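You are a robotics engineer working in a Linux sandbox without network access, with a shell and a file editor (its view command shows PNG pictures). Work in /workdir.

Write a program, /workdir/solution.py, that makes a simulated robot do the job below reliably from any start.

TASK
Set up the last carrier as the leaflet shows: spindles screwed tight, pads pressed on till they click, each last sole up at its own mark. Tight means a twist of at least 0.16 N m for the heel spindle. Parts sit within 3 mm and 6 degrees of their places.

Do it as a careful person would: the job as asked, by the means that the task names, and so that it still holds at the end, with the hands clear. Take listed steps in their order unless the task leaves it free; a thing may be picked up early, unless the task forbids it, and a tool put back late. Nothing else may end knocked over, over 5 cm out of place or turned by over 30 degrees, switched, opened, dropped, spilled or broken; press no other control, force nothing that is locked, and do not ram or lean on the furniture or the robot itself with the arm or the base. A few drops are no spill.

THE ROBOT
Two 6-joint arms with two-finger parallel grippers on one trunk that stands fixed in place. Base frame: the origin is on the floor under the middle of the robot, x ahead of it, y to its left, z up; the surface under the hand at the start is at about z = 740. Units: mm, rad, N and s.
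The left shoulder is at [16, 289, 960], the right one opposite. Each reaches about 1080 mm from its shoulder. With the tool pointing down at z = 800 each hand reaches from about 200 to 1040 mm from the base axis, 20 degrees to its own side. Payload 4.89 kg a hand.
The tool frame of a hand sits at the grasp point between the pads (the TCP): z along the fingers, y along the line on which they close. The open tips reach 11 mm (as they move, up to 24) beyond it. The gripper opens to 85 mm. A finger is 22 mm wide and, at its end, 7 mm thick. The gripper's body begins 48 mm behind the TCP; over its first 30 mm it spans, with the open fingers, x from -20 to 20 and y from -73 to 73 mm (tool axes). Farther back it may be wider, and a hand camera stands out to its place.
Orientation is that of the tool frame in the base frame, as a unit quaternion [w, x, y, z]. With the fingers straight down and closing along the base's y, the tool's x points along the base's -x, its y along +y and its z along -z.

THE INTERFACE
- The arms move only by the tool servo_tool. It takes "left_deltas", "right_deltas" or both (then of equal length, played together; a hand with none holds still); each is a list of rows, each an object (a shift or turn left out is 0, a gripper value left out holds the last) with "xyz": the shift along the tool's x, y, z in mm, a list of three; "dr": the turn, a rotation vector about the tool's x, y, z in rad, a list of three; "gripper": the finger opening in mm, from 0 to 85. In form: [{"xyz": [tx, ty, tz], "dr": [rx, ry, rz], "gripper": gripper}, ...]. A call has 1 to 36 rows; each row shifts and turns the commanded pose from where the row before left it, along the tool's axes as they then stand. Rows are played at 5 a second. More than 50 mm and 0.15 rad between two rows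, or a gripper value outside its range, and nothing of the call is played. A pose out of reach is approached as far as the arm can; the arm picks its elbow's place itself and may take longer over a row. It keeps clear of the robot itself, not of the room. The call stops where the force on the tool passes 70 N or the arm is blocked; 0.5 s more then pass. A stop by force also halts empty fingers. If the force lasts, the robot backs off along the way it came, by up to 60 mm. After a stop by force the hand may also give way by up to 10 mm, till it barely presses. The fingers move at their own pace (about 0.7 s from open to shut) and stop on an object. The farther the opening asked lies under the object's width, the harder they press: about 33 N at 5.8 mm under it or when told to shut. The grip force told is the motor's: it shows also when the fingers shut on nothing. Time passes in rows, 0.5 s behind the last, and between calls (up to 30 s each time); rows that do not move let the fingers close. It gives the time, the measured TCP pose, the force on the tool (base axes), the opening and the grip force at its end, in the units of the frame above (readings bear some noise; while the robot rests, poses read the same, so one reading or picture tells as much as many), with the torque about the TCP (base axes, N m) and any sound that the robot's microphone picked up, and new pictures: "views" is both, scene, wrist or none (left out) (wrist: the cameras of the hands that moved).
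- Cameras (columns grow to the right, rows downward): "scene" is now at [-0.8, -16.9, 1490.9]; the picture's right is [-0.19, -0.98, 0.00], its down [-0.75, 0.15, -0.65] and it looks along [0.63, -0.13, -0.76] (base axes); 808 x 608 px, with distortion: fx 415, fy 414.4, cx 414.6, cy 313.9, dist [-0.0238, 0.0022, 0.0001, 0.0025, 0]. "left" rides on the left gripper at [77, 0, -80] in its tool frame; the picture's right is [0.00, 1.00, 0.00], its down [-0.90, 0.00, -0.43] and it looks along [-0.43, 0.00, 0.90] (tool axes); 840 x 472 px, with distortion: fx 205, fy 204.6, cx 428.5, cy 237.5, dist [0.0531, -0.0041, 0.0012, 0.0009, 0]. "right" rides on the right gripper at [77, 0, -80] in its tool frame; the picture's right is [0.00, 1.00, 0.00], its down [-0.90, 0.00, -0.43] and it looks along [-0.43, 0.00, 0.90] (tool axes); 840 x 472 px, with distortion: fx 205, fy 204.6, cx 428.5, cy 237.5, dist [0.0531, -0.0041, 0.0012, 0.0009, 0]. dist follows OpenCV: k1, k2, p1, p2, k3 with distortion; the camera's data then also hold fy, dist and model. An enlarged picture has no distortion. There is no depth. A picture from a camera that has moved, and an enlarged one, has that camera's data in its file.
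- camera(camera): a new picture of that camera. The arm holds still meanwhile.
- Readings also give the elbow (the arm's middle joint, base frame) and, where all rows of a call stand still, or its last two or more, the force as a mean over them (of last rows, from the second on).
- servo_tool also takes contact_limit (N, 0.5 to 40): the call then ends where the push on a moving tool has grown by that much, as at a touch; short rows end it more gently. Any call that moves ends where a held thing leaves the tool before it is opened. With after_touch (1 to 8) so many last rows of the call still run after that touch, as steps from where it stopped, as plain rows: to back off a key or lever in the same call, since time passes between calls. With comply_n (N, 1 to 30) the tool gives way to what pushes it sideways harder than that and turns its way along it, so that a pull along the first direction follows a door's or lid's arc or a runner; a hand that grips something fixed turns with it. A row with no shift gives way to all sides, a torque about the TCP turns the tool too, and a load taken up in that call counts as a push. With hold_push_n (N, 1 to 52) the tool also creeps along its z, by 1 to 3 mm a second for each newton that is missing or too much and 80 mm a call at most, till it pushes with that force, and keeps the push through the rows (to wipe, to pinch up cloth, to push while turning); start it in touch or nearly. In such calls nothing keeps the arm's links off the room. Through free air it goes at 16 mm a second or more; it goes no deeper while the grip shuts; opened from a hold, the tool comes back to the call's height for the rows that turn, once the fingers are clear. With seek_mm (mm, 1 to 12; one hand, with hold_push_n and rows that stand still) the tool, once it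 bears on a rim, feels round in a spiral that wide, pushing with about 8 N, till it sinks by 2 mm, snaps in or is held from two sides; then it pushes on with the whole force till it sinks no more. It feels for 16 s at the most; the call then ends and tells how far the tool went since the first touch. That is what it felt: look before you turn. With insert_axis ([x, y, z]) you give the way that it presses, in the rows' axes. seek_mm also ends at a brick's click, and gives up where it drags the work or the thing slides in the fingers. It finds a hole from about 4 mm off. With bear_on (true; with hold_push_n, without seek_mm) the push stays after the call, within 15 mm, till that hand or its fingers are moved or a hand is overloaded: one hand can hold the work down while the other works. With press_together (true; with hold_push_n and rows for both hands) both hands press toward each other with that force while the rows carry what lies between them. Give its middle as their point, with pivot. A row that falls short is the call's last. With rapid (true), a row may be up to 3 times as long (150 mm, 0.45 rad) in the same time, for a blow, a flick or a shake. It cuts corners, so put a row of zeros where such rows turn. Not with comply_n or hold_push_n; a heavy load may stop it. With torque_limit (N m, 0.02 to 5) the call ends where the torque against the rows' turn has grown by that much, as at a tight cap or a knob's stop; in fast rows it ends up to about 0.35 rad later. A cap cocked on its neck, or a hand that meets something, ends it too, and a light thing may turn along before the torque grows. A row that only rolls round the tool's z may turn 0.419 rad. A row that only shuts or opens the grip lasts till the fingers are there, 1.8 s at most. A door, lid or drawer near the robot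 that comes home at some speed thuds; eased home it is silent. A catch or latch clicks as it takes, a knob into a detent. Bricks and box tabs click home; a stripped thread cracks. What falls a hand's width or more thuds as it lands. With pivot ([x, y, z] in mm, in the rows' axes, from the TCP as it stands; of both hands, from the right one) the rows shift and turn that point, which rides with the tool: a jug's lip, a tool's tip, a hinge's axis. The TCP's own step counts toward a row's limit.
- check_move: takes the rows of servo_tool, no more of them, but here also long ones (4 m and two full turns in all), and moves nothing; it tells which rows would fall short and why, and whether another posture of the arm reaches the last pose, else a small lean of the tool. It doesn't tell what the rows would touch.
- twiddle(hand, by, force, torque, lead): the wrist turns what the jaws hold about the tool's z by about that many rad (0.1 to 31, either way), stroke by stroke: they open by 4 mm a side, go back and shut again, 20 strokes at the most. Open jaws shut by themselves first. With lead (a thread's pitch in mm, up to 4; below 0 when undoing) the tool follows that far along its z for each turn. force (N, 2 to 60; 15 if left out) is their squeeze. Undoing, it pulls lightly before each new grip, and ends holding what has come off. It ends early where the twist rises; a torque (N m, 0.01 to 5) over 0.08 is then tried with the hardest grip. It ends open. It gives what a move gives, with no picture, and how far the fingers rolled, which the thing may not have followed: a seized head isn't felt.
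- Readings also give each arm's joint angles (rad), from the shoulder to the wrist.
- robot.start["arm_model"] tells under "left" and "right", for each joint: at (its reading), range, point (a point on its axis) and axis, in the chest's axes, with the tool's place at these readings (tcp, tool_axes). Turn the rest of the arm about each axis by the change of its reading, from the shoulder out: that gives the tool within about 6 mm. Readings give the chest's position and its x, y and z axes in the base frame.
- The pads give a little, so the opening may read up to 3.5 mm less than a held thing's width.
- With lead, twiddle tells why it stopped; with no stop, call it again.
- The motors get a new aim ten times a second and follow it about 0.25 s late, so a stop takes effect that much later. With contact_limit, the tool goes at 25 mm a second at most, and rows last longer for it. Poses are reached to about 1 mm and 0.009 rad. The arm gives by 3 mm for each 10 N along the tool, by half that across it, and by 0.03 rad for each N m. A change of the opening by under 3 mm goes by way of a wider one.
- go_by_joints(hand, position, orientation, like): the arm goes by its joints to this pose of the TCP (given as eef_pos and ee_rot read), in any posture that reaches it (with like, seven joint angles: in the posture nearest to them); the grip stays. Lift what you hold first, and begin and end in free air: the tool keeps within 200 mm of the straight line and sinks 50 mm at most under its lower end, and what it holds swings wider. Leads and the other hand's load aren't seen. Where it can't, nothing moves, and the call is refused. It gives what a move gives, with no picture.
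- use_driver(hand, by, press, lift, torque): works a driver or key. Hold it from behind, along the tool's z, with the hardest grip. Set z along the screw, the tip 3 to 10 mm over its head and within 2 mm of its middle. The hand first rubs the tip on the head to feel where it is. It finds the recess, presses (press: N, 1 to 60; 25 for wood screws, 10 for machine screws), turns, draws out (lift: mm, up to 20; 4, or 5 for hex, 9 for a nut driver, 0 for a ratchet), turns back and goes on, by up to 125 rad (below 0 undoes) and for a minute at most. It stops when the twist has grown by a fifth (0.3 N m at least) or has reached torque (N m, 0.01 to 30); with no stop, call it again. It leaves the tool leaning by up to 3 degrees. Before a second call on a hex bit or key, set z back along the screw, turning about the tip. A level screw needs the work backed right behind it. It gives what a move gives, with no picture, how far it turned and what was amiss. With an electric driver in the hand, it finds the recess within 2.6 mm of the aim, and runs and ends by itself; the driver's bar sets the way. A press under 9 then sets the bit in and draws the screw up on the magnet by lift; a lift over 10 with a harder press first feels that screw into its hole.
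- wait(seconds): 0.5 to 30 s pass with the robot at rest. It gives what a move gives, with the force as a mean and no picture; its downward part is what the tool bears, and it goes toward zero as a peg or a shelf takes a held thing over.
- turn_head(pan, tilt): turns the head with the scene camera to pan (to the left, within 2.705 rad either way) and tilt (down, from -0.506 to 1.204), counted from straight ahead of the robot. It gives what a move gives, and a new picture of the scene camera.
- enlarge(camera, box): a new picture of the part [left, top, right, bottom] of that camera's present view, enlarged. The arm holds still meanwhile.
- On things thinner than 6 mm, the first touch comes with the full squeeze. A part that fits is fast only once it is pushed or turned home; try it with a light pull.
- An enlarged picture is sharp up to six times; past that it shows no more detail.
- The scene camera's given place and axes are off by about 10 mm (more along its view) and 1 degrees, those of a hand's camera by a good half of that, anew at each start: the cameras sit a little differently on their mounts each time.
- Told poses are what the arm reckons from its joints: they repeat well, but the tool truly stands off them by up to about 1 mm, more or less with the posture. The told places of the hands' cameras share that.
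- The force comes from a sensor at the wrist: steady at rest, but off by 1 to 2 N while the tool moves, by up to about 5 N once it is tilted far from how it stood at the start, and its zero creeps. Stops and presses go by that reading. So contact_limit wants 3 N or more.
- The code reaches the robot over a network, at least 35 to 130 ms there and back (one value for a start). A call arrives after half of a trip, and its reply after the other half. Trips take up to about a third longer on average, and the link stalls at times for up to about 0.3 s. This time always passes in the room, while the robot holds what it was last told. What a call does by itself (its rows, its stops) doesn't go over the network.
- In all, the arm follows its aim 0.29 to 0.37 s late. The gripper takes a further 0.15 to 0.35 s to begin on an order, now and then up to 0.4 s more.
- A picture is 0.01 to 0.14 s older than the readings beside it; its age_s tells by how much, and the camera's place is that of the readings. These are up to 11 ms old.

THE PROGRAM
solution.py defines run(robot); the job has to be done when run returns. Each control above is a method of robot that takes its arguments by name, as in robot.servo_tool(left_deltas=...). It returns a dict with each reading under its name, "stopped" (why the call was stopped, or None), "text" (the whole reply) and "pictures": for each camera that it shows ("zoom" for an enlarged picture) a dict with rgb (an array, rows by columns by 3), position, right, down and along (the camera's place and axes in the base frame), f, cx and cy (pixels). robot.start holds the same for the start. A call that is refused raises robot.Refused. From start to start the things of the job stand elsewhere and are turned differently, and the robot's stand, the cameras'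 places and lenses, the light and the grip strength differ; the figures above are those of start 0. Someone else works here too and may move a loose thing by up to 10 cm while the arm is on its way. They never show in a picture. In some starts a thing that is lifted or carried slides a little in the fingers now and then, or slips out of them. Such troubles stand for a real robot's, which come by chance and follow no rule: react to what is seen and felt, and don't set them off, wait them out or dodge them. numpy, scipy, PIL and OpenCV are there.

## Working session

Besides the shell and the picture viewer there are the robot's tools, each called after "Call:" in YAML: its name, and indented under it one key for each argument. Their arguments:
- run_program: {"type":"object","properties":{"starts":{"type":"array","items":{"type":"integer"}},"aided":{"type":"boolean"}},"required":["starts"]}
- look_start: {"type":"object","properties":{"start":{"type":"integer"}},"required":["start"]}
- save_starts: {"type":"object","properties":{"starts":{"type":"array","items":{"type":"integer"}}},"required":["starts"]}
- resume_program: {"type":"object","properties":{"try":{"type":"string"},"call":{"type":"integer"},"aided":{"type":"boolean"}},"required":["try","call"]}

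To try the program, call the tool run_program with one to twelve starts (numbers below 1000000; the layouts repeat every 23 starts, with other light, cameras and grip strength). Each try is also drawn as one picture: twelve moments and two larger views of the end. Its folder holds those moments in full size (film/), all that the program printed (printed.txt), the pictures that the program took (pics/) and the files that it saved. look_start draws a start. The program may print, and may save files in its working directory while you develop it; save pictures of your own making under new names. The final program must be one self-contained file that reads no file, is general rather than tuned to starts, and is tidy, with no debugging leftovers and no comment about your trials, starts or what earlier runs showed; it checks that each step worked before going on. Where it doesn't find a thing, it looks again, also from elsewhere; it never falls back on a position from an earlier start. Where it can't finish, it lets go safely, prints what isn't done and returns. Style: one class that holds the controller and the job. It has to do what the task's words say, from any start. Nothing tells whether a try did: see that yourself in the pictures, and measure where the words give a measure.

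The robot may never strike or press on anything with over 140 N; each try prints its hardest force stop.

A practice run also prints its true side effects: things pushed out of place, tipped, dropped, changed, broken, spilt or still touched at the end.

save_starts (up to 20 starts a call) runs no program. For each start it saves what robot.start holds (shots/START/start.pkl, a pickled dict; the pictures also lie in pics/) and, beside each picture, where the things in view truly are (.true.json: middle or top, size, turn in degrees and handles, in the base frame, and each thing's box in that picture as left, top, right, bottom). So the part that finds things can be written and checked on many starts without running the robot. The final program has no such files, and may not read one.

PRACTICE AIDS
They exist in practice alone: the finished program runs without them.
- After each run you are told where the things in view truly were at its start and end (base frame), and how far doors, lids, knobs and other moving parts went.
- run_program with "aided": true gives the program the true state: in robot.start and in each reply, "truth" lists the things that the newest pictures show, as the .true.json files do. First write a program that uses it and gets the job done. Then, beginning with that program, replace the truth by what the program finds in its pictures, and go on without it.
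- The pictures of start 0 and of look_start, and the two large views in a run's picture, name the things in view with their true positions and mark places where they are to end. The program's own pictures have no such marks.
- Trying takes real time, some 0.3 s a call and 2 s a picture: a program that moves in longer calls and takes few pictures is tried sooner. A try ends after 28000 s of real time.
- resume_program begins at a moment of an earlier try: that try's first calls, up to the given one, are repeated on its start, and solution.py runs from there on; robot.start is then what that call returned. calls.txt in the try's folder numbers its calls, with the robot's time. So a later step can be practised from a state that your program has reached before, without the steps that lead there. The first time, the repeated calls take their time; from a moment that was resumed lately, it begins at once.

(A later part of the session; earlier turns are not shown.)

```bash
cd /workdir; cat src/p0_head.py src/p1_motion.py
```

```text
"""Sets up the last carrier: spindles, posts, pads, lot tag and lasts, in the leaflet's order.

Lengths are in mm, angles in rad, poses are 4 x 4 matrices. The work frame is the plate as it
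was first found: x along the row of marks, y from the spindles to the posts, z up from its top.
"""
import itertools
from functools import partial
from types import SimpleNamespace as Record

import cv2
import numpy as np
from scipy.interpolate import CubicSpline, PchipInterpolator
from scipy.optimize import least_squares
from scipy.spatial import KDTree
from scipy.spatial.distance import cdist
from scipy.spatial.transform import Rotation

EX, EY, UP = np.eye(3)
HANDS = ('left', 'right')
OTHER = {'left': 'right', 'right': 'left'}
SIDE = {'left': 1, 'right': -1}
STILL = {'xyz': [0, 0, 0]}

# The right arm; the left one is its mirror image.
ARM_ROOT = np.array([60., -420., 960.])
UPPER_ARM, FOREARM, ARM_OFFSET, WRIST, HAND = 425., 392., 134., 100., 242.
TOOL_AT_ZERO = np.array([[-1., 0, 0], [0, 0, 1], [0, 1, 0]])
JOINT_LOW = np.array([-2.8, -1.5, 0.12, -1.05, 0.3, -3.0])
JOINT_HIGH = np.array([2.8, 1.8, 2.68, 4.6, 2.85, 3.0])
LINK_RADII = np.tile([95., 95., 85., 80., 80., 60.], 8)

# The carrier.
PLATE_LEVEL = 761.
PLATE_HALF = np.array([205., 107.5])
MAT, TABLE = -12., -21.
MAT_EDGES = np.array([[-470., -222.], [470., 130.]])
BENCH = np.array([[-520., -270.], [520., 170.]])
TABLE_TOP = np.array([[-560., -280.], [560., 280.]])
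COLUMNS = (-156., -52., 52., 156.)
SPINDLE_ROW, POST_ROW, MARK_ROW = -52.5, 78.5, -90.
HOLES = np.array([[x, y, 0.] for y in (SPINDLE_ROW, POST_ROW) for x in COLUMNS])
SLOT, SLOT_TOP = np.array([0., -99.1, 0.]), 16.
RACK_TOP, HOLDER_TOP = 8., 2.
LEAFLET = (220., 180., 260.)

# Colours as hue, its range and the least saturation.
TINTS = {'red': (3, 10, 0.42), 'orange': (19, 5, 0.55), 'yellow': (51, 11.5, 0.3), 'blue': (213, 16, 0.23)}

# The small parts. profile: (radius, height) over the seat; share: the least part of its picture that
# has its colour; stub: radius and length under the seat; depth: how far it goes in; stored: the
# seat's height at the start; pinch: the height at which it is gripped, and how far beyond the TCP;
# rim: how far beside its opening it stands firm; push: the force that sets it in.
KINDS = {
    'spindle': Record(profile=[(12.3, 0), (14, 2), (14, 26), (12.3, 28), (5.4, 28), (5.4, 69), (3.7, 72)],
                      colour='yellow', share=0.12, stub=(5., 10.), depth=10., stored=RACK_TOP,
                      pinch=(16., 14.), width=28., opening=42., rim=7., push=9.),
    'post': Record(profile=[(10, 0), (10, 63), (4, 63), (4, 69.5), (2.7, 71)],
                   colour=None, stub=(5., 11.), depth=11., stored=RACK_TOP,
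                   pinch=(36., 8.), width=20., opening=36., rim=7., push=9.),
    'pad': Record(profile=[(15, 0), (15, 11.8), (10, 14.2), (4, 15.8)],
                  colour='red', share=0.7, stub=(15., 0.), depth=8., stored=MAT,
                  pinch=(8., 18.), width=30., opening=44., push=10.),
    'tag': Record(profile=[(1, 0), (1, 34)], section=(20, 2),
                  colour='orange', share=0.35, stub=(1., 12.), depth=12., stored=HOLDER_TOP,
                  pinch=(22., 12.), width=4., opening=22., rim=4.5, push=4.),
    'hole': Record(profile=[(5.4, -0.1), (5.4, 0)], colour=None),
    'plate': Record(profile=[(1, -0.1), (1, 0)], section=PLATE_HALF, colour=None),
    'slot': Record(profile=[(1, 0), (1, SLOT_TOP)], section=(25, 7), colour=None)}
LEANS = (0, 0.12, -0.12, 0.25, -0.25, 0.4, -0.4, 0.55, -0.55, 0.7, -0.7, 0.85, -0.85, 1.)
AROUND = np.arange(24) * np.pi / 12
PITCH = 1.5
UPRIGHT, RIGID = (3, 3, 0.01, 0.001, 0.001, 0.001), (0.1, 0.1, 0.1, 0.001, 0.001, 0.001)

# Sections of the larger right last, x from heel to toe and z from sole to thimble: x, z of sole
# and crest, y of sole and crest, and the half widths at the shares of the height in LAST_LEVELS.
LAST_LEVELS = np.array([0, .1, .28, .5, .72, .9, 1])
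LAST_SECTIONS = np.array([
    [-114.5, -26.5, -14.4, -1.4, -1.8, 3.8, 5.2, 7.4, 6.3, 2.4, 1.0, 0.3],
    [-112.5, -35.9, -2.8, -1.7, -1.9, 7.5, 9.1, 11.5, 11.1, 8.0, 4.3, 0.3],
    [-107.5, -46.1, 15.4, -1.4, -1.9, 14.1, 17.0, 19.2, 17.8, 12.9, 7.0, 0.3],
    [-98.5, -48.1, 36.5, -0.5, -1.6, 21.7, 24.1, 23.0, 19.0, 14.0, 8.7, 4.7],
    [-84.5, -48.7, 44.9, -0.3, -1.7, 24.7, 27.4, 26.9, 20.7, 14.9, 11.4, 8.5],
    [-66.5, -46.9, 48.6, -0.1, -0.9, 25.8, 28.4, 28.4, 23.2, 16.7, 12.0, 9.6],
    [-48.5, -43.7, 50.2, 0.0, 0.6, 25.8, 28.4, 28.8, 24.2, 18.0, 13.2, 10.0],
    [-30.5, -41.3, 48.9, 0.1, 2.3, 26.3, 29.4, 29.5, 25.0, 18.5, 13.9, 9.8],
    [-12.5, -42.2, 35.8, 0.1, 3.6, 28.1, 31.6, 31.4, 27.6, 19.4, 13.1, 9.5],
    [5.5, -45.1, 16.1, 0.0, 4.3, 32.8, 35.7, 35.9, 31.4, 22.2, 15.2, 9.5],
    [23.5, -48.1, 1.9, -0.1, 4.1, 37.3, 39.5, 40.2, 36.1, 27.2, 18.8, 12.1],
    [41.5, -46.1, -3.2, 0.4, 4.8, 38.6, 41.8, 41.3, 39.0, 32.1, 24.2, 15.8],
    [61.5, -37.1, -3.5, 2.3, 6.4, 37.0, 39.1, 39.0, 37.1, 33.1, 27.4, 20.6],
    [81.5, -24.7, -0.1, 4.5, 8.0, 33.3, 34.7, 34.8, 33.4, 31.2, 28.4, 23.5],
    [99.5, -13.5, 5.1, 6.5, 9.0, 29.4, 30.7, 30.5, 29.5, 27.9, 26.5, 23.7],
    [110.5, -4.3, 6.9, 7.9, 9.5, 27.2, 27.2, 26.7, 25.9, 24.8, 22.9, 20.8],
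    [114.5, 0.2, 3.1, 8.5, 9.7, 19.9, 19.9, 19.9, 19.5, 18.8, 18.0, 17.4]])
LAST_SCALE = {'blue': np.ones(3), 'yellow': np.array([223 / 229, 84 / 85, 1])}
THIMBLE, HEEL = np.array([-71., 0.6, 49.]), np.array([-93., 0., -48.3])
BALANCE, LAST_SEAT, SOLE_OPENING = -15., 30., 76.
LYING_HEIGHT, LYING_PITCH, LYING_ROLL = 30.4, 0.112, 0.21
LAST_SPOTS = tuple(itertools.product((-380, -330, -290, 290, 330, 380), (-40, 10)))


def unit(v):
    return np.asarray(v, float) / np.linalg.norm(v)


def rot(v):
    return cv2.Rodrigues(np.array(v, float))[0]


def rotvec(R):
    return Rotation.from_matrix(R[:3, :3]).as_rotvec()


def pose(R=None, p=(0, 0, 0)):
    T = np.eye(4)
    T[:3, :3] = np.eye(3) if R is None else R
    T[:3, 3] = p
    return T


def twist(x):
    """The pose that shifts by x[:3] and turns by the rotation vector x[3:]."""
    return pose(rot(x[3:6]), x[:3])


def inv(T):
    return pose(T[:3, :3].T, -T[:3, :3].T @ T[:3, 3])


def apply(T, points):
    return np.asarray(points, float) @ T[:3, :3].T + T[:3, 3]


def shifted(T, by):
    return pose(T[:3, :3], T[:3, 3] + by)


def turned(T, by, about):
    """The pose turned by a rotation vector about a point."""
    return pose(rot(by), about) @ pose(p=-np.asarray(about)) @ T


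def heading(v):
    return np.arctan2(v[1], v[0])


def level(angle):
    return np.array([np.cos(angle), np.sin(angle), 0.])


def downward(p, yaw, lean=0.):
    """A tool pointing down whose camera looks toward yaw; lean tips the fingers that way."""
    return pose(rot(yaw * UP) @ rot((np.pi - lean) * EY), p)


def tilt(T):
    """The tool's angle from pointing straight down."""
    return np.arccos(np.clip(-T[2, 2], -1, 1))


def finger_reach(opening):
    """How far the finger tips stand beyond the TCP."""
    return min(24., np.sqrt(57 ** 2 - max(0, opening / 2 - 5) ** 2) - 32)


def hand_boxes(opening):
    """The hand as boxes (low corner, high corner) in the tool frame."""
    g, e = opening / 2, finger_reach(opening)
    finger = np.array([[[-11, g, e - 8], [11, g + 8, e]], [[-12, g, e - 38], [12, g + 15, e - 8]],
                       [[-20, g + 4, -48], [20, g + 36, e - 38]],
                       [[-20, g / 2 + 6, -48], [20, g + 6, e / 2 - 46]]])
    body = [[[-20, -73, -78], [20, 73, -48]], [[-58, -45, -120], [40, 45, -74]],
            [[-50, -50, -300], [50, 50, -120]], [[38, -18, -112], [97, 18, -62]]]
    return np.concatenate([finger, np.sort(finger * [1, -1, 1], axis=1), body])


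def corners(boxes):
    picks = np.array(list(itertools.product((0, 1), repeat=3)))
    return np.asarray(boxes, float)[:, picks, [0, 1, 2]].reshape(-1, 3)


def outside(points, low, high):
    """How far points lie beyond a rectangle in x or y; below 0 inside it."""
    points = np.asarray(points)[..., :2]
    return np.maximum(low - points, points - high).max(-1)


def cheapest(options):
    return min(options, key=lambda option: option[0], default=(np.inf, None, None, None))


def block(half_x, half_y, low, high, step=6.):
    """Points that fill an upright block."""
    spans = ((-half_x, half_x), (-half_y, half_y), (low, high))
    axes = [np.linspace(a, b, int((b - a) / step) + 2) for a, b in spans]
    return np.stack(np.meshgrid(*axes), -1).reshape(-1, 3)


def filled(boxes, step):
    return np.concatenate([block(*(high - low)[:2] / 2, low[2], high[2], step) + (low + high) * [0.5, 0.5, 0]
                           for low, high in boxes])


def lathe(profile, section=None):
    """Rings of points on a turned part, or on a block with these half sizes."""
    if section is None:
        loop = np.array([level(angle)[:2] for angle in np.arange(48) * np.pi / 24])
    else:
        turns = np.array([[1, -1], [1, 1], [-1, 1], [-1, -1], [1, -1]]) * section
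        loop = np.concatenate([np.linspace(a, b, int(np.abs(b - a).max() / 3) + 1, endpoint=False)
                               for a, b in zip(turns, turns[1:])])
    steps = [np.linspace(a, b, int(np.abs(np.subtract(b, a)).max() / 4) + 1, endpoint=False)
             for a, b in zip(profile, profile[1:])]
    return np.array([np.c_[r * loop, np.full(len(loop), z)] for r, z in np.vstack(steps + [profile[-1]])])


def last_rings(scale):
    """Rings of points on a last, from heel to toe."""
    count, levels = len(LAST_SECTIONS), len(LAST_LEVELS)
    along = np.linspace(0, count - 1, 4 * count - 3)
    x = PchipInterpolator(np.arange(count), LAST_SECTIONS[:, 0])(along)[:, None]
    table = CubicSpline(np.arange(count), LAST_SECTIONS[:, 1:], bc_type='natural')(along)
    spread = CubicSpline(np.arange(levels), np.eye(levels), bc_type='natural')(np.arange(2 * levels - 1) / 2)
    share = spread @ LAST_LEVELS
    z = table[:, :1] + (table[:, 1:2] - table[:, :1]) * share
    y = table[:, 2:3] + (table[:, 3:4] - table[:, 2:3]) * share
    one, two = (np.stack([x + 0 * z, y + s * table[:, 4:] @ spread.T, z], -1) for s in (1, -1))
    crest = np.linspace(one[:, -1], two[:, -1], 5, axis=1)[:, 1:-1]
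    sole = np.linspace(two[:, 0], one[:, 0], 10, axis=1)[:, 1:-1]
    return np.concatenate([one, crest, two[:, ::-1], sole], 1) * scale


def edges_of(rings):
    """The edges of the surface through the rings, each with the normals of its two faces."""
    caps = [np.broadcast_to(ring.mean(0), (1,) + ring.shape) for ring in (rings[0], rings[-1])]
    here = np.concatenate([caps[0], rings, caps[1]])
    ahead = np.roll(here, -1, 1)
    normals = np.cross(ahead[:-1] - here[1:], ahead[1:] - here[:-1])
    normals *= np.sign((normals * (here[1:] - rings.mean((0, 1)))).sum())
    normals /= np.linalg.norm(normals, axis=2, keepdims=True)
    around = here[1:-1], ahead[1:-1], normals[:-1], normals[1:], here[2:]
    along = here[:-1], here[1:], np.roll(normals, 1, 1), normals, ahead[1:]
    a, b, one, two, beyond = (np.concatenate([x, y]).reshape(-1, 3) for x, y in zip(around, along))
    sharp = (one * two).sum(1) < np.where(np.maximum(one[:, 2], two[:, 2]) > 0.999, 0.9, 0.5)
    keep = ~sharp | ((one * (beyond - a)).sum(1) < 0)
    return Record(at=(a + b)[keep] / 2, run=(b - a)[keep], one=one[keep], two=two[keep], sharp=sharp[keep])


def new_part(kind, T, colour=None, foot=None):
    if kind == 'last':
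        size = LAST_SCALE[colour] * [1, 1 if foot == 'R' else -1, 1]
        rings = last_rings(size)
        part = Record(colour=colour, share=0.45, foot=foot, thimble=THIMBLE * size,
                      stub=(0., 0.), depth=42., width=56., opening=85., misses=0)
    else:
        part = Record(**vars(KINDS[kind]))
        rings = lathe(part.profile, getattr(part, 'section', None))
    radius, length = getattr(part, 'stub', (0, 0))
    stub = [lathe([(radius, -length), (radius, 0)], getattr(part, 'section', None))] if length else []
    whole = np.concatenate([piece[:-1] if kind == 'tag' else piece for piece in stub] + [rings])
    vars(part).update(kind=kind, pose=T, rings=whole, edges=edges_of(rings), bare=edges_of(whole),
                      middle=(rings.min((0, 1)) + rings.max((0, 1))) / 2, placed=False, lost=False, source=None)
    return part


def skin(part, T):
    return apply(T, part.rings.reshape(-1, 3))


def moved(part, T):
    """A copy of the part at another pose."""
    return Record(**{**vars(part), 'pose': T})


def fallen(part):
    return part.kind != 'last' and abs(part.pose[2, 2]) < 0.6


def lying(p, yaw, side):
    """A last on the mat with its toe toward yaw and its thimble to the left (1) or right (-1)."""
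    R = rot(yaw * UP) @ rot(-LYING_PITCH * EY) @ rot(-side * (np.pi / 2 + LYING_ROLL) * EX)
    return pose(R, [p[0], p[1], MAT + LYING_HEIGHT])


def project(view, points):
    local = apply(inv(view.pose), points)
    return view.centre + view.f * local[..., :2] / np.maximum(local[..., 2:], 1.)


def on_plane(view, pixels, z):
    """Where the rays through these pixels meet the height z."""
    flat = (np.asarray(pixels, float) - view.centre) / view.f
    rays = np.concatenate([flat, np.ones_like(flat[..., :1])], -1) @ view.pose[:3, :3].T
    return view.pose[:3, 3] + rays * (z - view.pose[2, 3]) / np.minimum(rays[..., 2:], -1e-3)


def sample(image, pixels):
    """The image at a grid of pixels; NaN outside it."""
    pixels = np.clip(pixels, -10, 9999).astype(np.float32)
    return cv2.remap(image, pixels[..., 0], pixels[..., 1], cv2.INTER_LINEAR, borderValue=(np.nan,) * 3)


def tint(rgb, colour):
    """How surely each pixel has that colour, from 0 to 1."""
    hue, spread, least = TINTS[colour]
    hsv = cv2.cvtColor(np.nan_to_num(rgb).astype(np.float32).reshape(-1, 1, 3), cv2.COLOR_RGB2HSV)
    h, s, v = np.moveaxis(hsv.reshape(rgb.shape), -1, 0)
    fits = np.minimum((spread - np.abs((h - hue + 180) % 360 - 180)) / 4, (s - least) / 0.12)
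    return np.clip(np.minimum(fits, (v - 25) / 15) + 0.5, 0, 1)


def grid(low, high, step, z=0.):
    x, y = np.meshgrid(np.arange(low[0], high[0] + 1e-6, step), np.arange(low[1], high[1] + 1e-6, step))
    return np.stack([x, y, np.full_like(x, z, float)], -1)


def blobs(mask, least=1):
    """The connected parts of a mask, the largest first."""
    count, labels, stats, centres = cv2.connectedComponentsWithStats(mask.astype(np.uint8))
    found = [Record(index=i, labels=labels, area=stats[i, 4], box=stats[i, :4], centre=centres[i])
             for i in range(1, count) if stats[i, 4] >= least]
    return sorted(found, key=lambda blob: -blob.area)


class LastCarrierJob:
    """The controller of both arms and the job."""

    def __init__(self, robot):
        self.robot = robot
        self.state = dict(robot.start)
        self.lenses = dict(robot.start['pictures'])
        self.frame = {name: pose(p=PLATE_LEVEL * UP) for name in self.lenses}
        self.mount = {hand: inv(self.frame[hand] @ self.tcp(hand)) @ self.told_pose(self.lenses[hand])
                      for hand in HANDS}
< truncated lines 335-339 >
...w_part(kind, np.eye(4)) for kind in ('pad', 'spindle', 'post') * 4 + ('tag',)]
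        self.parts += [new_part('last', np.eye(4), colour, 'R') for colour in LAST_SCALE for _ in 'LR']
        for part in self.parts:
            part.lost = True
        self.fixtures = []
        self.visited = []
        self.sounds = ''
        self.troubles = []
        self.plate_checked = False
        self.mishaps = (RuntimeError, ValueError, robot.Refused)

    # ---------------------------------------------------------------- readings and kinematics

    def call(self, control, **arguments):
        reply = getattr(self.robot, control)(**arguments)
        self.state.update(reply)
        self.sounds += ''.join(reply['text'].split('heard')[1:])
        return reply

    def tcp(self, hand):
        w, x, y, z = self.state[hand + '_ee_rot']
        told = pose(Rotation.from_quat([x, y, z, w]).as_matrix(), self.state[hand + '_eef_pos'])
        return inv(self.frame[hand]) @ told

    def opening(self, hand):
        return self.state[hand + '_opening']

    def root(self, hand):
        return apply(inv(self.frame[hand]), ARM_ROOT * [1, -SIDE[hand], 1])

    def joints(self, hand, T, margin=0.):
        """The joint angles of a tool pose, or None unless they are within range by the margin."""
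        mirror = np.diag([1., -SIDE[hand], 1, 1])
        T = mirror @ self.frame[hand] @ T @ mirror
        x, y, z = T[:3, 3] - HAND * T[:3, 2] - ARM_ROOT
        radius = max(np.hypot(x, y), ARM_OFFSET)
        swing = np.arctan2(y, x) - np.arcsin(ARM_OFFSET / radius)
        R = rot(-swing * UP) @ T[:3, :3] @ TOOL_AT_ZERO.T
        pitch = np.arctan2(-R[0, 1], -R[2, 1])
        out, rise = np.sqrt(radius ** 2 - ARM_OFFSET ** 2) - WRIST * np.cos(pitch), z + WRIST * np.sin(pitch)
        bend = np.clip((out ** 2 + rise ** 2 - UPPER_ARM ** 2 - FOREARM ** 2) / (2 * UPPER_ARM * FOREARM), -1, 1)
        elbow = np.arccos(bend)
        shoulder = np.arctan2(out, rise) - np.arctan2(FOREARM * np.sin(elbow), UPPER_ARM + FOREARM * bend)
        q = np.array([swing, shoulder, elbow, (shoulder + elbow - pitch + 1.3) % (2 * np.pi) - 1.3,
                      np.arccos(np.clip(R[1, 1], -1, 1)), np.arctan2(-R[1, 0], R[1, 2])])
        room = min((q - JOINT_LOW).min(), (JOINT_HIGH - q).min(), (radius - ARM_OFFSET - 30) / 100)
        return q if room > margin else None

    def arm(self, hand, q):
        """The tool pose at these joint angles, and the arm as a chain of points."""
        pitch, swing = q[1] + q[2] - q[3], rot(q[0] * UP)
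        R = swing @ rot(pitch * EY) @ rot(-q[4] * EX) @ rot(q[5] * EY) @ TOOL_AT_ZERO
        elbow = UPPER_ARM * rot(q[1] * EY)[:, 2]
        wrist = elbow + FOREARM * rot((q[1] + q[2]) * EY)[:, 2]
        aside = ARM_OFFSET * EY
        chain = np.array([aside, elbow + aside, elbow, wrist, wrist + aside,
                          wrist + aside + WRIST * rot(pitch * EY)[:, 0]]) @ swing.T + ARM_ROOT
        mirror = np.diag([1., -SIDE[hand], 1, 1])
        into = inv(self.frame[hand]) @ mirror
        tool = into @ pose(R, chain[-1] + HAND * R[:, 2]) @ mirror
        chain = np.vstack([apply(into, chain), apply(tool, -110 * UP)])
        return tool, np.linspace(chain[:-1], chain[1:], 8).reshape(-1, 3)

    def links(self, hand, T):
        return self.arm(hand, self.joints(hand, T, -np.inf))[1]

    def reachable(self, hand, *poses, margin=0.02):
        return all(self.joints(hand, T, margin) is not None for T in poses)

    # ---------------------------------------------------------------- clearance

    def holder(self, part):
        return next((hand for hand in HANDS if self.load[hand] is part), None)

    def resting(self, *without):
        """The parts that are known to be on the bench."""
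        return [part for part in self.parts
                if not (part.lost or self.holder(part) or any(part is other for other in without))]

    def floor(self, points):
        """The height of the plate, the mat or the table under the points."""
        on_plate = outside(apply(inv(self.plate), points), -PLATE_HALF, PLATE_HALF) < 2
        return np.where(on_plate, 0, np.where(outside(points, *MAT_EDGES) < 2, MAT, TABLE))

    def obstacles(self, *without):
        """Points on everything known to stand on the bench."""
        if self.plate is None:
            return np.zeros((0, 3))
        loose = [skin(part, part.pose)[::3] for part in self.resting(*without)]
        rim = block(*PLATE_HALF, 0, 0, 10)
        rim = rim[(np.abs(rim[:, :2]) > PLATE_HALF - 1).any(1)]
        slot = block(25, 7, 0, SLOT_TOP) + SLOT
        leaflet = block(LEAFLET[0], 0, 0, LEAFLET[2], 18)
        leaflet[:, 1] = LEAFLET[1] + 0.3 * leaflet[:, 2]
        return np.concatenate(loose + self.fixtures + [apply(self.plate, rim), apply(self.plate, slot), leaflet])

    def clearance(self, poses, boxes, points):
        """The least distance between boxes that ride with the tool and the points; 30 at the most."""
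        least, tips = 30., corners(boxes)
        for T in poses:
            hull = apply(T, tips)
            near = points[((points > hull.min(0) - least) & (points < hull.max(0) + least)).all(1)]
            if len(near):
                local = apply(inv(T), near)[:, None]
                beyond = np.maximum(boxes[:, 0] - local, local - boxes[:, 1])
                gaps = np.linalg.norm(beyond.clip(0), axis=2) + beyond.max(2).clip(None, 0)
                least = min(least, gaps.min())
        return least

    def headroom(self, T, boxes):
        """How far the boxes' lowest corner is above the floor."""
        hull = apply(T, corners(boxes))
        return (hull[:, 2] - self.floor(hull)).min()

    def arm_room(self, hand, poses, points):
        """The least room between the arm's links and the bench with the things on it; 30 at the most."""
        chain = np.concatenate([self.links(hand, T)[LINK_RADII > 60] for T in poses])
        low = chain[(chain[:, 2] < 230) & (outside(chain, *BENCH) < 300)]
        return min(cdist(low, points).min(initial=100), low[:, 2].min(initial=100) - TABLE) - 70

    def arms_apart(self, hand, poses):
        """The least room between this arm at these poses and the other, with their hands and loads."""
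        def body(side, T, shape):
            return np.vstack([self.links(side, T), apply(T, shape)]), np.r_[LINK_RADII, np.full(len(shape), 18)]

        own, other = (filled(self.swept_boxes(side, self.opening(side)), 40) for side in (hand, OTHER[hand]))
        beside, reach = body(OTHER[hand], self.tcp(OTHER[hand]), other)
        return min((cdist(points, beside) - radii[:, None] - reach).min()
                   for points, radii in (body(hand, T, own) for T in poses))

    def swept_boxes(self, hand, opening):
        boxes = hand_boxes(opening)
        if self.load[hand] is None:
            return boxes
        pieces = np.array_split(apply(self.load[hand].in_hand, self.load[hand].rings), 4)
        return np.concatenate([boxes, [[piece.min((0, 1)), piece.max((0, 1))] for piece in pieces]])

    # ---------------------------------------------------------------- motion

    def servo(self, hand, rows, **limits):
        """Plays rows, as many calls as it takes, up to the first stop."""
        for first in range(0, len(rows), 36):
            reply = self.call('servo_tool', **{hand + '_deltas': rows[first:first + 36]}, **limits)
            if reply['stopped']:
                break
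        return reply

    @staticmethod
    def rows(poses, step, turn):
        """Rows along straight lines through the poses."""
        rows = []
        for A, B in zip(poses, poses[1:]):
            shift, spin = B[:3, 3] - A[:3, 3], rotvec(inv(A) @ B)
            count = max(1, int(np.ceil(max(np.linalg.norm(shift) / step, np.linalg.norm(spin) / turn))))
            for i in range(count):
                axes = A[:3, :3] @ rot(spin * i / count)
                rows.append({'xyz': (shift @ axes / count).tolist(), 'dr': (spin / count).tolist()})
        return rows

    def move(self, hand, *poses, step=45., turn=0.14, grip=None):
        """Goes through free air along straight lines, and comes to rest."""
        rows = self.rows((self.tcp(hand),) + poses, step, turn) + [STILL, STILL]
        if grip is not None:
            rows[0]['gripper'] = grip
        reply = self.servo(hand, rows)
        if reply['stopped']:
            raise RuntimeError(f'the {hand} arm was stopped: {reply["stopped"]}')
        if np.linalg.norm(self.tcp(hand)[:3, 3] - poses[-1][:3, 3]) > 12:
            raise RuntimeError(f'the {hand} arm did not get to its goal')

    def feel(self, hand, goal, force, step=5., turn=0.05):
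        """Goes straight toward the goal and tells whether a touch ended the way."""
        reply = self.servo(hand, self.rows((self.tcp(hand), goal), step, turn), contact_limit=force)
        if reply['stopped'] and 'as much as was asked' not in reply['stopped']:
            raise RuntimeError(f'the {hand} arm was stopped: {reply["stopped"]}')
        return bool(reply['stopped'])

    def force(self, hand):
        """The force on the resting tool."""
        return self.servo(hand, [STILL] * 3)[hand + '_contact_force'] @ self.frame[hand][:3, :3]

    def fingers(self, hand, opening):
        self.servo(hand, [{'gripper': float(np.clip(opening, 0, 85))}, STILL])
        return self.opening(hand)

    def raised(self, hand, T, height, inward=0):
        """The pose lifted to that height, drawn toward the shoulder as far as the reach needs."""
        T = shifted(T, max(0, height - T[2, 3]) * UP)
        toward = unit((self.root(hand) - T[:3, 3]) * [1, 1, 0])
        poses = (shifted(T, pull * toward) for pull in range(inward, inward + 200, 10))
        return next((T for T in poses if self.reachable(hand, T, margin=0)), None)

    def swing(self, hand, A, B, step, turn):
        """Poses on the way from A to B along which every joint turns evenly."""
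        start, end = self.joints(hand, A, -np.inf), self.joints(hand, B, -np.inf)
        dense = [self.arm(hand, q)[0] for q in np.linspace(start, end, 81)]
        cost = np.cumsum([0] + [max(np.linalg.norm(b[:3, 3] - a[:3, 3]) / step,
                                    np.linalg.norm(rotvec(inv(a) @ b)) / turn) + 1e-6
                                for a, b in zip(dense, dense[1:])])
        shares = np.interp(np.linspace(0, cost[-1], int(cost[-1] * 1.05) + 2), cost, np.linspace(0, 1, 81))
        return dense, [self.arm(hand, start + (end - start) * share)[0] for share in shares[1:]]

    def travel(self, hand, goal, grip=None, step=45., turn=0.14):
        """Takes the hand to a pose in free air, as directly as the bench and the other arm allow."""
        if not self.reachable(hand, goal, margin=-0.05):
            raise RuntimeError(f'the {hand} arm cannot reach its goal')
        start, points, alone = self.tcp(hand), self.obstacles(), self.parked(OTHER[hand])
        boxes = self.swept_boxes(hand, max(self.opening(hand), grip or 0))
        measures = [] if self.plate is None else [
            lambda poses: min(self.headroom(T, boxes) for T in poses),
            lambda poses: self.clearance(poses, boxes, points),
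            lambda poses: self.arm_room(hand, poses[::3], points) + 10]
        ends = [shifted(T, rise * UP) for T in (start, goal) for rise in range(0, 120, 10)]
        needs = [(measure, min(15, measure(ends) - 1.5)) for measure in measures]
        if not alone:
            needs.append((lambda poses: self.arms_apart(hand, poses[::3]),
                          min(0, self.arms_apart(hand, [start, goal]) - 5)))
        pulls, ways = (0,) if alone else (0, 120, 240), []
        for lift, first, second in sorted(itertools.product(range(0, 400, 25), pulls, pulls), key=sum):
            height = min(start[2, 3], goal[2, 3]) + lift
            A, B = self.raised(hand, start, height, first), self.raised(hand, goal, height, second)
            if A is None or B is None:
                continue
            dense, way = self.swing(hand, A, B, step, turn)
            for T, end in ((A, start), (B, goal)):
                dense += [shifted(end, share * (T - end)[:3, 3]) for share in np.linspace(0, 1, 18)]
            if all(measure(dense) >= least for measure, least in needs):
                up, down = ([] if np.allclose(T, end, atol=0.5) else [T] for T, end in ((A, start), (goal, B)))
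                ways.append(up + way + down)
                if self.feasible(hand, ways[-1]):
                    ways = ways[-1:]
                    break
                if len(ways) == 20:
                    break
        if not ways:
            raise RuntimeError(f'no free way for the {hand} arm')
        self.move(hand, *ways[0], step=step, turn=turn, grip=grip)

    def feasible(self, hand, poses):
        """Whether the robot finds the way through the poses within its reach and clear of its own body."""
        poses = poses[::-1 - (len(poses) - 1) // 36][::-1]
        rows = self.rows([self.tcp(hand)] + poses, np.inf, np.inf)
        try:
            return 'fall short' not in self.robot.check_move(**{hand + '_deltas': rows})['text']
        except self.robot.Refused:
            return False

    def rise(self, hand, by, step=30.):
        """Lifts the hand straight up, as far as that or its reach."""
        T = self.tcp(hand)
        heights = [height for height in np.linspace(0, by, 9) if self.reachable(hand, shifted(T, height * UP), margin=-0.05)]
        self.move(hand, shifted(T, max(heights, default=0) * UP), step=step)

    def strain(self, hand, *poses, other=None):
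        """How awkward these poses are for the arm; infinite if out of reach or too near the other arm."""
        joints = [self.joints(hand, T, 0.04) for T in poses]
        if any(q is None for q in joints):
            return np.inf
        beside = self.links(OTHER[hand], self.parking_pose(OTHER[hand]) if other is None else other)
        if (cdist(self.links(hand, poses[0]), beside) < LINK_RADII + LINK_RADII[:, None]).any():
            return np.inf
        margin = np.minimum(joints - JOINT_LOW, JOINT_HIGH - joints).min()
        return max(0, 0.35 - margin) + 0.01 * np.abs(joints[0] - self.joints(hand, self.tcp(hand), -np.inf)).sum()

    def parking_pose(self, hand):
        """A pose out to the arm's own side, away from the bench."""
        for swing in SIDE[hand] * np.arange(0.5, 2.3, 0.25):
            spot = ARM_ROOT * [1, -SIDE[hand], 1] + (370 if self.plate is None else 470) * level(swing) + 160 * UP
            T = inv(self.frame[hand]) @ downward(spot, swing)
            if self.plate is None or outside(T[:3, 3], *BENCH) > 150 and T[1, 3] < BENCH[1, 1] + 30:
                break
        return T

    def parked(self, hand):
        return np.linalg.norm((self.tcp(hand) - self.parking_pose(hand))[:3, 3]) < 10

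    def park(self, hand):
        if not self.parked(hand):
            self.travel(hand, self.parking_pose(hand))
```

```bash
cd /workdir; sed -n 1,290p src/p5_parts.py
```

```text
    # ---------------------------------------------------------------- picking and setting small parts

    def crowding(self, hand, poses, opening, points):
        """A cost for little room around the hand at these poses; infinite where it or the arm would touch."""
        room = self.clearance(poses, hand_boxes(opening), points)
        return np.inf if room < 1.5 or self.arm_room(hand, poses[:1], points) < 0 else 0.04 * max(0, 9 - room)

    def holds(self, hand, part):
        """The ways to grip a small part where it is, as (cost, tool pose), the best first."""
        height, ahead = part.pinch
        pinch, axis = apply(part.pose, height * UP), part.pose[:3, 0 if part.kind == 'tag' else 2]
        points, options = self.obstacles(part), []
        for lean, yaw in itertools.product(LEANS, heading(axis) + AROUND):
            T = downward(pinch, yaw, lean) @ pose(p=-ahead * UP)
            askew = abs(T[:3, 1] @ axis)
            if askew > 0.14:
                continue
            floor = min(self.headroom(T, hand_boxes(width)) for width in (part.width, part.opening))
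            corner = np.array([11 * np.clip(lean / 0.4, -1, 1), 0, finger_reach(part.width) - ahead])
            share = max(0, 2.5 - floor) / -(T[2, :3] @ corner)
            T = T @ pose(p=-share * corner)
            cost = abs(lean) + 2 * askew + self.strain(hand, T, shifted(T, (part.stub[1] + 25) * UP))
            if share < 0.75 and cost < np.inf:
                cost += self.crowding(hand, [shifted(T, rise * UP) for rise in (0, 20, 40, 60)], part.opening, points)
                options.append((cost, T))
        return sorted((option for option in options if option[0] < np.inf), key=lambda option: option[0])

    def setting(self, hand, part, in_hand, seat):
        """The best (cost, pose of the part) for setting a part that is held like this on its seat."""
        points, best = self.obstacles(part), (np.inf, None)
        for spin in [0.] if part.kind in ('tag', 'last') else AROUND:
            goal = seat @ pose(rot(spin * UP))
            T = goal @ inv(in_hand)
            if tilt(T) > 1.1 or self.headroom(T, hand_boxes(part.width)) < 0.5:
                continue
            cost = tilt(T) + self.strain(hand, T, shifted(T, (part.depth + 20) * UP))
            if cost < best[0]:
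                cost += self.crowding(hand, [shifted(T, rise * UP) for rise in (0, 20, 40)], part.opening, points)
            if cost < best[0] and part.kind == 'spindle':
                cost += 0.3 * max(0, 5.4 - self.stroke(hand, shifted(T, part.depth * UP), seat, points))
            if cost < best[0]:
                best = cost, goal
        return best

    def plan(self, part, seat):
        """The (cost, hand, tool pose) of the best grip with which the part gets to its seat."""
        best = (np.inf, None, None)
        for hand in HANDS:
            tried = set()
            for cost, T in self.holds(hand, part):
                cost, in_hand = cost + 0.2 * self.parked(hand), inv(T) @ part.pose
                angle = round(20 * np.arctan2(in_hand[0, 2], -in_hand[2, 2]))
                if angle not in tried and cost < best[0]:
                    tried.add(angle)
                    best = cheapest([best, (cost + self.setting(hand, part, in_hand, seat)[0], hand, T)])
        return best

    def plan_turn(self, part, seat):
        """A way to lay a fallen or overturned part on its side so that it can be brought to its seat."""
        points, options = self.obstacles(part), []
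        spots = grid((-390, -165), (390, 75), 30).reshape(-1, 3)
        spots = spots[np.abs(outside(apply(inv(self.plate), spots), -PLATE_HALF, PLATE_HALF)) > 40]
        room = KDTree(points[points[:, 2] > 1, :2]).query(spots[:, :2])[0].clip(0, 90)
        spots = spots[np.argsort(np.linalg.norm(spots, axis=1) / 20 - room)[:5]]
        spots[:, 2] = self.floor(spots) + part.width / 2
        for hand in HANDS:
            grips = [(cost, T, inv(T) @ part.pose) for cost, T in self.holds(hand, part)]
            for cost, T, in_hand in [grip for grip in grips if abs(grip[2][0, 2]) > 0.6][:2]:
                lean = -np.arctan(in_hand[2, 2] / in_hand[0, 2])
                for spot, yaw in itertools.product(spots, AROUND[::2]):
                    B = downward(spot, yaw, lean) @ pose(p=-apply(in_hand, part.pinch[0] * UP))
                    if self.headroom(B, hand_boxes(part.width)) > 1:
                        options.append((cost + self.strain(hand, B, shifted(B, 50 * UP)), hand, T, B, B @ in_hand))
        for cost, hand, T, B, place in sorted(options, key=lambda option: option[0]):
            if (cost < np.inf and self.crowding(hand, [B, shifted(B, 30 * UP)], part.opening, points) < np.inf
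                    and self.plan(moved(part, place), seat)[0] < np.inf):
                return Record(part=part, giver=hand, grip=T, place=B)
        return None

    def hover(self, hand, T, rise, grip=None):
        """Takes the hand over the pose T, with the other arm out of the way."""
        self.park(OTHER[hand])
        over = self.raised(hand, T, T[2, 3] + rise)
        if over is None:
            raise RuntimeError(f'the {hand} arm cannot get over its goal')
        self.travel(hand, over, grip)

    def view_of(self, hand, part):
        return self.look(hand, apply(part.pose, part.middle), 2.2 * np.ptp(part.rings, axis=(0, 1)).max() + 80)

    def approach(self, hand, part, T):
        """Looks at a part from over the grip T and gives the grip as corrected; None if the part lies otherwise."""
        before, views = part.pose, []
        rise = max(75 if part.kind == 'last' else 60, 120 - T[2, 3])
        for aside in (70, 0) if fallen(part) or part.kind == 'tag' else (0,):
            self.hover(hand, shifted(T, aside * T[:3, 1]), rise, part.opening)
            views.append(self.view_of(hand, part))
        if self.settle(part, views) < (0.55 if part.kind == 'last' else 0.45) or not self.has_colour(part, views[-1]):
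            part.pose = before
            self.search(part)
            return None
        shift = apply(part.pose, part.middle) - apply(before, part.middle)
        if np.linalg.norm(shift) > 10 or part.pose[:3, 2] @ before[:3, 2] < 0.98:
            return None
        T = shifted(T, shift) if part.kind == 'pad' or fallen(part) else part.pose @ inv(before) @ T
        self.move(hand, shifted(T, 55 * UP), shifted(T, 48 * UP), step=15)
        return T

    def pick(self, hand, part, T):
        """Grips a part with the tool at about T and lifts it; tells whether it did."""
        T = self.approach(hand, part, T)
        if T is None:
            return False
        if self.feel(hand, T, 7):
            self.rise(hand, 60)
            self.search(part)
            return False
        self.move(hand, T)
        part.in_hand = inv(self.tcp(hand)) @ part.pose
        if self.take(hand, part):
            return True
        self.fingers(hand, part.opening)
        self.rise(hand, 60)
        return False

    def take(self, hand, part):
        """Shuts the fingers on the part and lifts it out; tells whether it came along."""
        if not self.gripping(part, self.fingers(hand, max(0, part.width - 12))):
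            return False
        part.source = part.pose
        self.load[hand] = part
        if part.kind != 'last':
            middle = apply(part.in_hand, part.pinch[0] * UP)
            axis = part.in_hand[:3, 1 if part.kind == 'tag' else 2]
            square = np.cross(axis, EY) * np.sign(axis[1]) if part.kind == 'tag' else axis[1] * np.cross(EY, axis)
            part.in_hand = pose(rot(square), middle * [1, 0, 1]) @ pose(p=-middle) @ part.in_hand
        self.rise(hand, 50 if part.kind == 'last' else part.stub[1] + 25, step=8)
        return True

    @staticmethod
    def gripping(part, opening):
        low, high = (44, 74) if part.kind == 'last' else (max(part.width - 4, 2), part.width + 3)
        return low < opening < high

    def sight_load(self, hand, views, slack, slides=((0, 0),), reach=4., way=None):
        """The best (quality, pose in the tool) of the held part, fitted from these slides (along the way, turn)."""
        part, tool = self.load[hand], self.tcp(hand)
        forward = unit(np.cross(tool[:3, 1], UP if way is None else -way))
        axes = pose(np.array([forward, tool[:3, 1], np.cross(forward, tool[:3, 1])]).T, apply(tool, 12 * UP))
        fits = []
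        for drop, turn in slides:
            part.pose = axes @ twist([0, 0, -drop, 0, turn, 0]) @ inv(axes) @ tool @ part.in_hand
            fits.append((self.fit(part, views, slack, reach, axes), inv(tool) @ part.pose))
        return max(fits, key=lambda fit: fit[0])

    def require_hold(self, hand):
        if not self.gripping(self.load[hand], self.opening(hand)):
            raise RuntimeError(f'the {self.load[hand].kind} slipped out of the fingers')

    def note_slide(self, hand, drop):
        part, tool = self.load[hand], self.tcp(hand)
        part.in_hand = inv(tool) @ shifted(tool @ part.in_hand, -drop * UP)

    def check_hold(self, hand, view):
        """Makes sure that the hand still holds its part, and allows for a slide; tells whether it slid."""
        part, slack = self.load[hand], [0.3, 1, 2, 0.002, 0.01, 0.002]
        self.require_hold(hand)
        if part.kind in ('tag', 'last'):
            return part.kind == 'last' and self.check_last(hand, view)
        quality, _ = self.sight_load(hand, [view], slack, reach=3.)
        if quality > 0.8:
            return False
        better, in_hand = self.sight_load(hand, [view], slack, [(drop, 0) for drop in range(0, 46, 4)])
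        if max(quality, better) < 0.35 and part.kind != 'pad':
            raise RuntimeError(f'the {part.kind} is not seen in the hand')
        drop = (self.tcp(hand) @ (part.in_hand - in_hand))[2, 3]
        if better < max(0.55, quality + 0.12) or drop < 4:
            return False
        self.note_slide(hand, drop)
        return True

    def relocate(self, target, view):
        """Fits a hole or a part on the plate to the view; once the plate has been checked, it may stay unseen."""
        expected = target.pose
        if self.fit(target, [view], UPRIGHT, 4) < 0.4:
            target.pose = expected
            if not self.plate_checked:
                raise RuntimeError(f'the {target.kind} is not seen in its place')

    def line_up(self, hand, target, seat):
        """Brings the held part just over its seat on the target; gives the tool's pose with the part seated."""
        part = self.load[hand]
        for _ in range(4):
            cost, goal = self.setting(hand, part, part.in_hand, target.pose @ seat)
            if cost == np.inf:
                raise RuntimeError(f'the {part.kind} cannot be set in as it is held')
            T = goal @ inv(part.in_hand)
            back = -50 * np.clip(0.4 + T[2, 0], 0, 1) * level(heading(T[:3, 0])) * (part.kind != 'last')
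            hovers = [shifted(T, (part.depth + rise) * UP + share * back)
                      for rise in (40, 20) for share in (1, 0.5, 0)]
            self.travel(hand, max(hovers, key=lambda hover: self.reachable(hand, hover)))
            view = self.look(hand, (goal[:3, 3] + 2 * apply(self.tcp(hand), 5 * UP)) / 3,
                             500 if part.kind == 'last' else 250)
            if self.check_hold(hand, view):
                continue
            expected = target.pose
            if target.kind in ('hole', 'post'):
                self.relocate(target, view)
            T = shifted(T, (target.pose - expected)[:3, 3])
            self.move(hand, shifted(T, (self.tcp(hand) - T)[2, 3] * UP), step=20)
            if not self.feel(hand, shifted(T, (part.depth + 7) * UP), 6):
                return T
            self.note_slide(hand, (self.tcp(hand) - T)[2, 3] - part.depth - 1)
            self.rise(hand, 30)
        raise RuntimeError(f'the {part.kind} does not stay put in the fingers')

    @staticmethod
    def likeliest(T, misses):
        """The pose near T at which an opening most likely is, given the places where it was missed."""
        spots = grid((-6, -6), (6, 6), 0.25).reshape(-1, 3)
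        odds = np.exp(-np.linalg.norm(spots, axis=1) / 1.3)
        for miss in misses:
            odds *= 1 - 0.95 * np.exp(-(np.linalg.norm((T[:3, 3] + spots - miss)[:, :2], axis=1) / 1.1) ** 3)
        return shifted(T, spots[odds.argmax()])

    def seek(self, hand, force, width):
        down = (-UP @ self.tcp(hand)[:3, :3]).tolist()
        self.servo(hand, [STILL] * 3, hold_push_n=force, seek_mm=width, insert_axis=down)

    def insert(self, hand, T, enough):
        """Lowers the held part till it is in by enough mm, feeling round where it stands on the rim."""
        part, misses, self.sounds = self.load[hand], [], ''

        def entered():
            return part.depth - (self.tcp(hand) - T)[2, 3]

        while len(misses) < 30:
            spot = self.likeliest(T, misses)
            over = shifted(spot, (part.depth - entered() + 4 if misses else part.depth + 4) * UP)
            self.move(hand, shifted(self.tcp(hand), (over - self.tcp(hand))[2, 3] * UP), over, step=4)
            self.feel(hand, shifted(spot, -3 * UP), part.push, step=part.push / 4)
            if 3 < entered() < enough:
                self.press(hand, T, part.push + 6)
            elif entered() < enough and part.kind != 'pad' and len(misses) % 8 == 0:
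                self.seek(hand, 10, 6)
            self.require_hold(hand)
            if entered() > enough or self.clicked():
                return
            misses.append(self.tcp(hand)[:3, 3])
        raise RuntimeError(f'the {part.kind} does not go in')

    def drop_in(self, hand, target, seat):
        """Sets the held part into the target's opening; a touch on the rim first tells how low it hangs."""
        part = self.load[hand]
        T = self.line_up(hand, target, shifted(seat, part.rim * EY))
        if not self.feel(hand, shifted(T, (part.depth - 12) * UP), 4, step=1.5):
            raise RuntimeError(f'the {part.kind} does not meet the rim')
        lift = (self.tcp(hand) - T)[2, 3] - part.depth
        T = shifted(T, lift * UP - part.rim * target.pose[:3, 1])
        if part.kind == 'tag':
            self.slot_in(hand, T)
        else:
            self.insert(hand, T, part.depth - 4)
        return self.let_go(hand, target.pose @ seat)

    def slot_in(self, hand, T):
        """Sets the held tag in corner first, slides that corner to the slot's end and stands the tag up."""
        tag = self.load[hand]
        along, across = (T @ tag.in_hand)[:3, :2].T
        options = []
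        for end in (1, -1):
            corner = apply(T @ tag.in_hand, [end * tag.section[0], 0, -tag.depth])
            tipped = shifted(turned(T, end * 0.16 * across, corner), tag.depth * UP - 3 * end * along)
            options.append((tilt(tipped) + self.strain(hand, tipped), end, tipped, apply(inv(T), corner)))
        _, end, tipped, corner = cheapest(options)
        for tries in range(25):
            spot = shifted(tipped, 0.7 * np.sqrt(tries) * np.sin(2.4 * tries) * across)
            self.move(hand, shifted(self.tcp(hand), 2.5 * UP), shifted(spot, 2.5 * UP), step=4, turn=0.05)
            self.feel(hand, shifted(spot, -3.5 * UP), tag.push, step=1)
            self.require_hold(hand)
            if (tipped - self.tcp(hand))[2, 3] > 2:
                break
        else:
            raise RuntimeError('the tag does not find its slot')
        self.feel(hand, shifted(self.tcp(hand), 7 * end * along), 3.5, step=0.7)
        here = shifted(self.tcp(hand), 0.3 * end * along)
        edge = apply(here, corner) + (tipped - here)[2, 3] * UP
        self.feel(hand, turned(here, -end * 0.16 * across, edge), 6, step=1, turn=0.02)
        for force in (6, 10):
```

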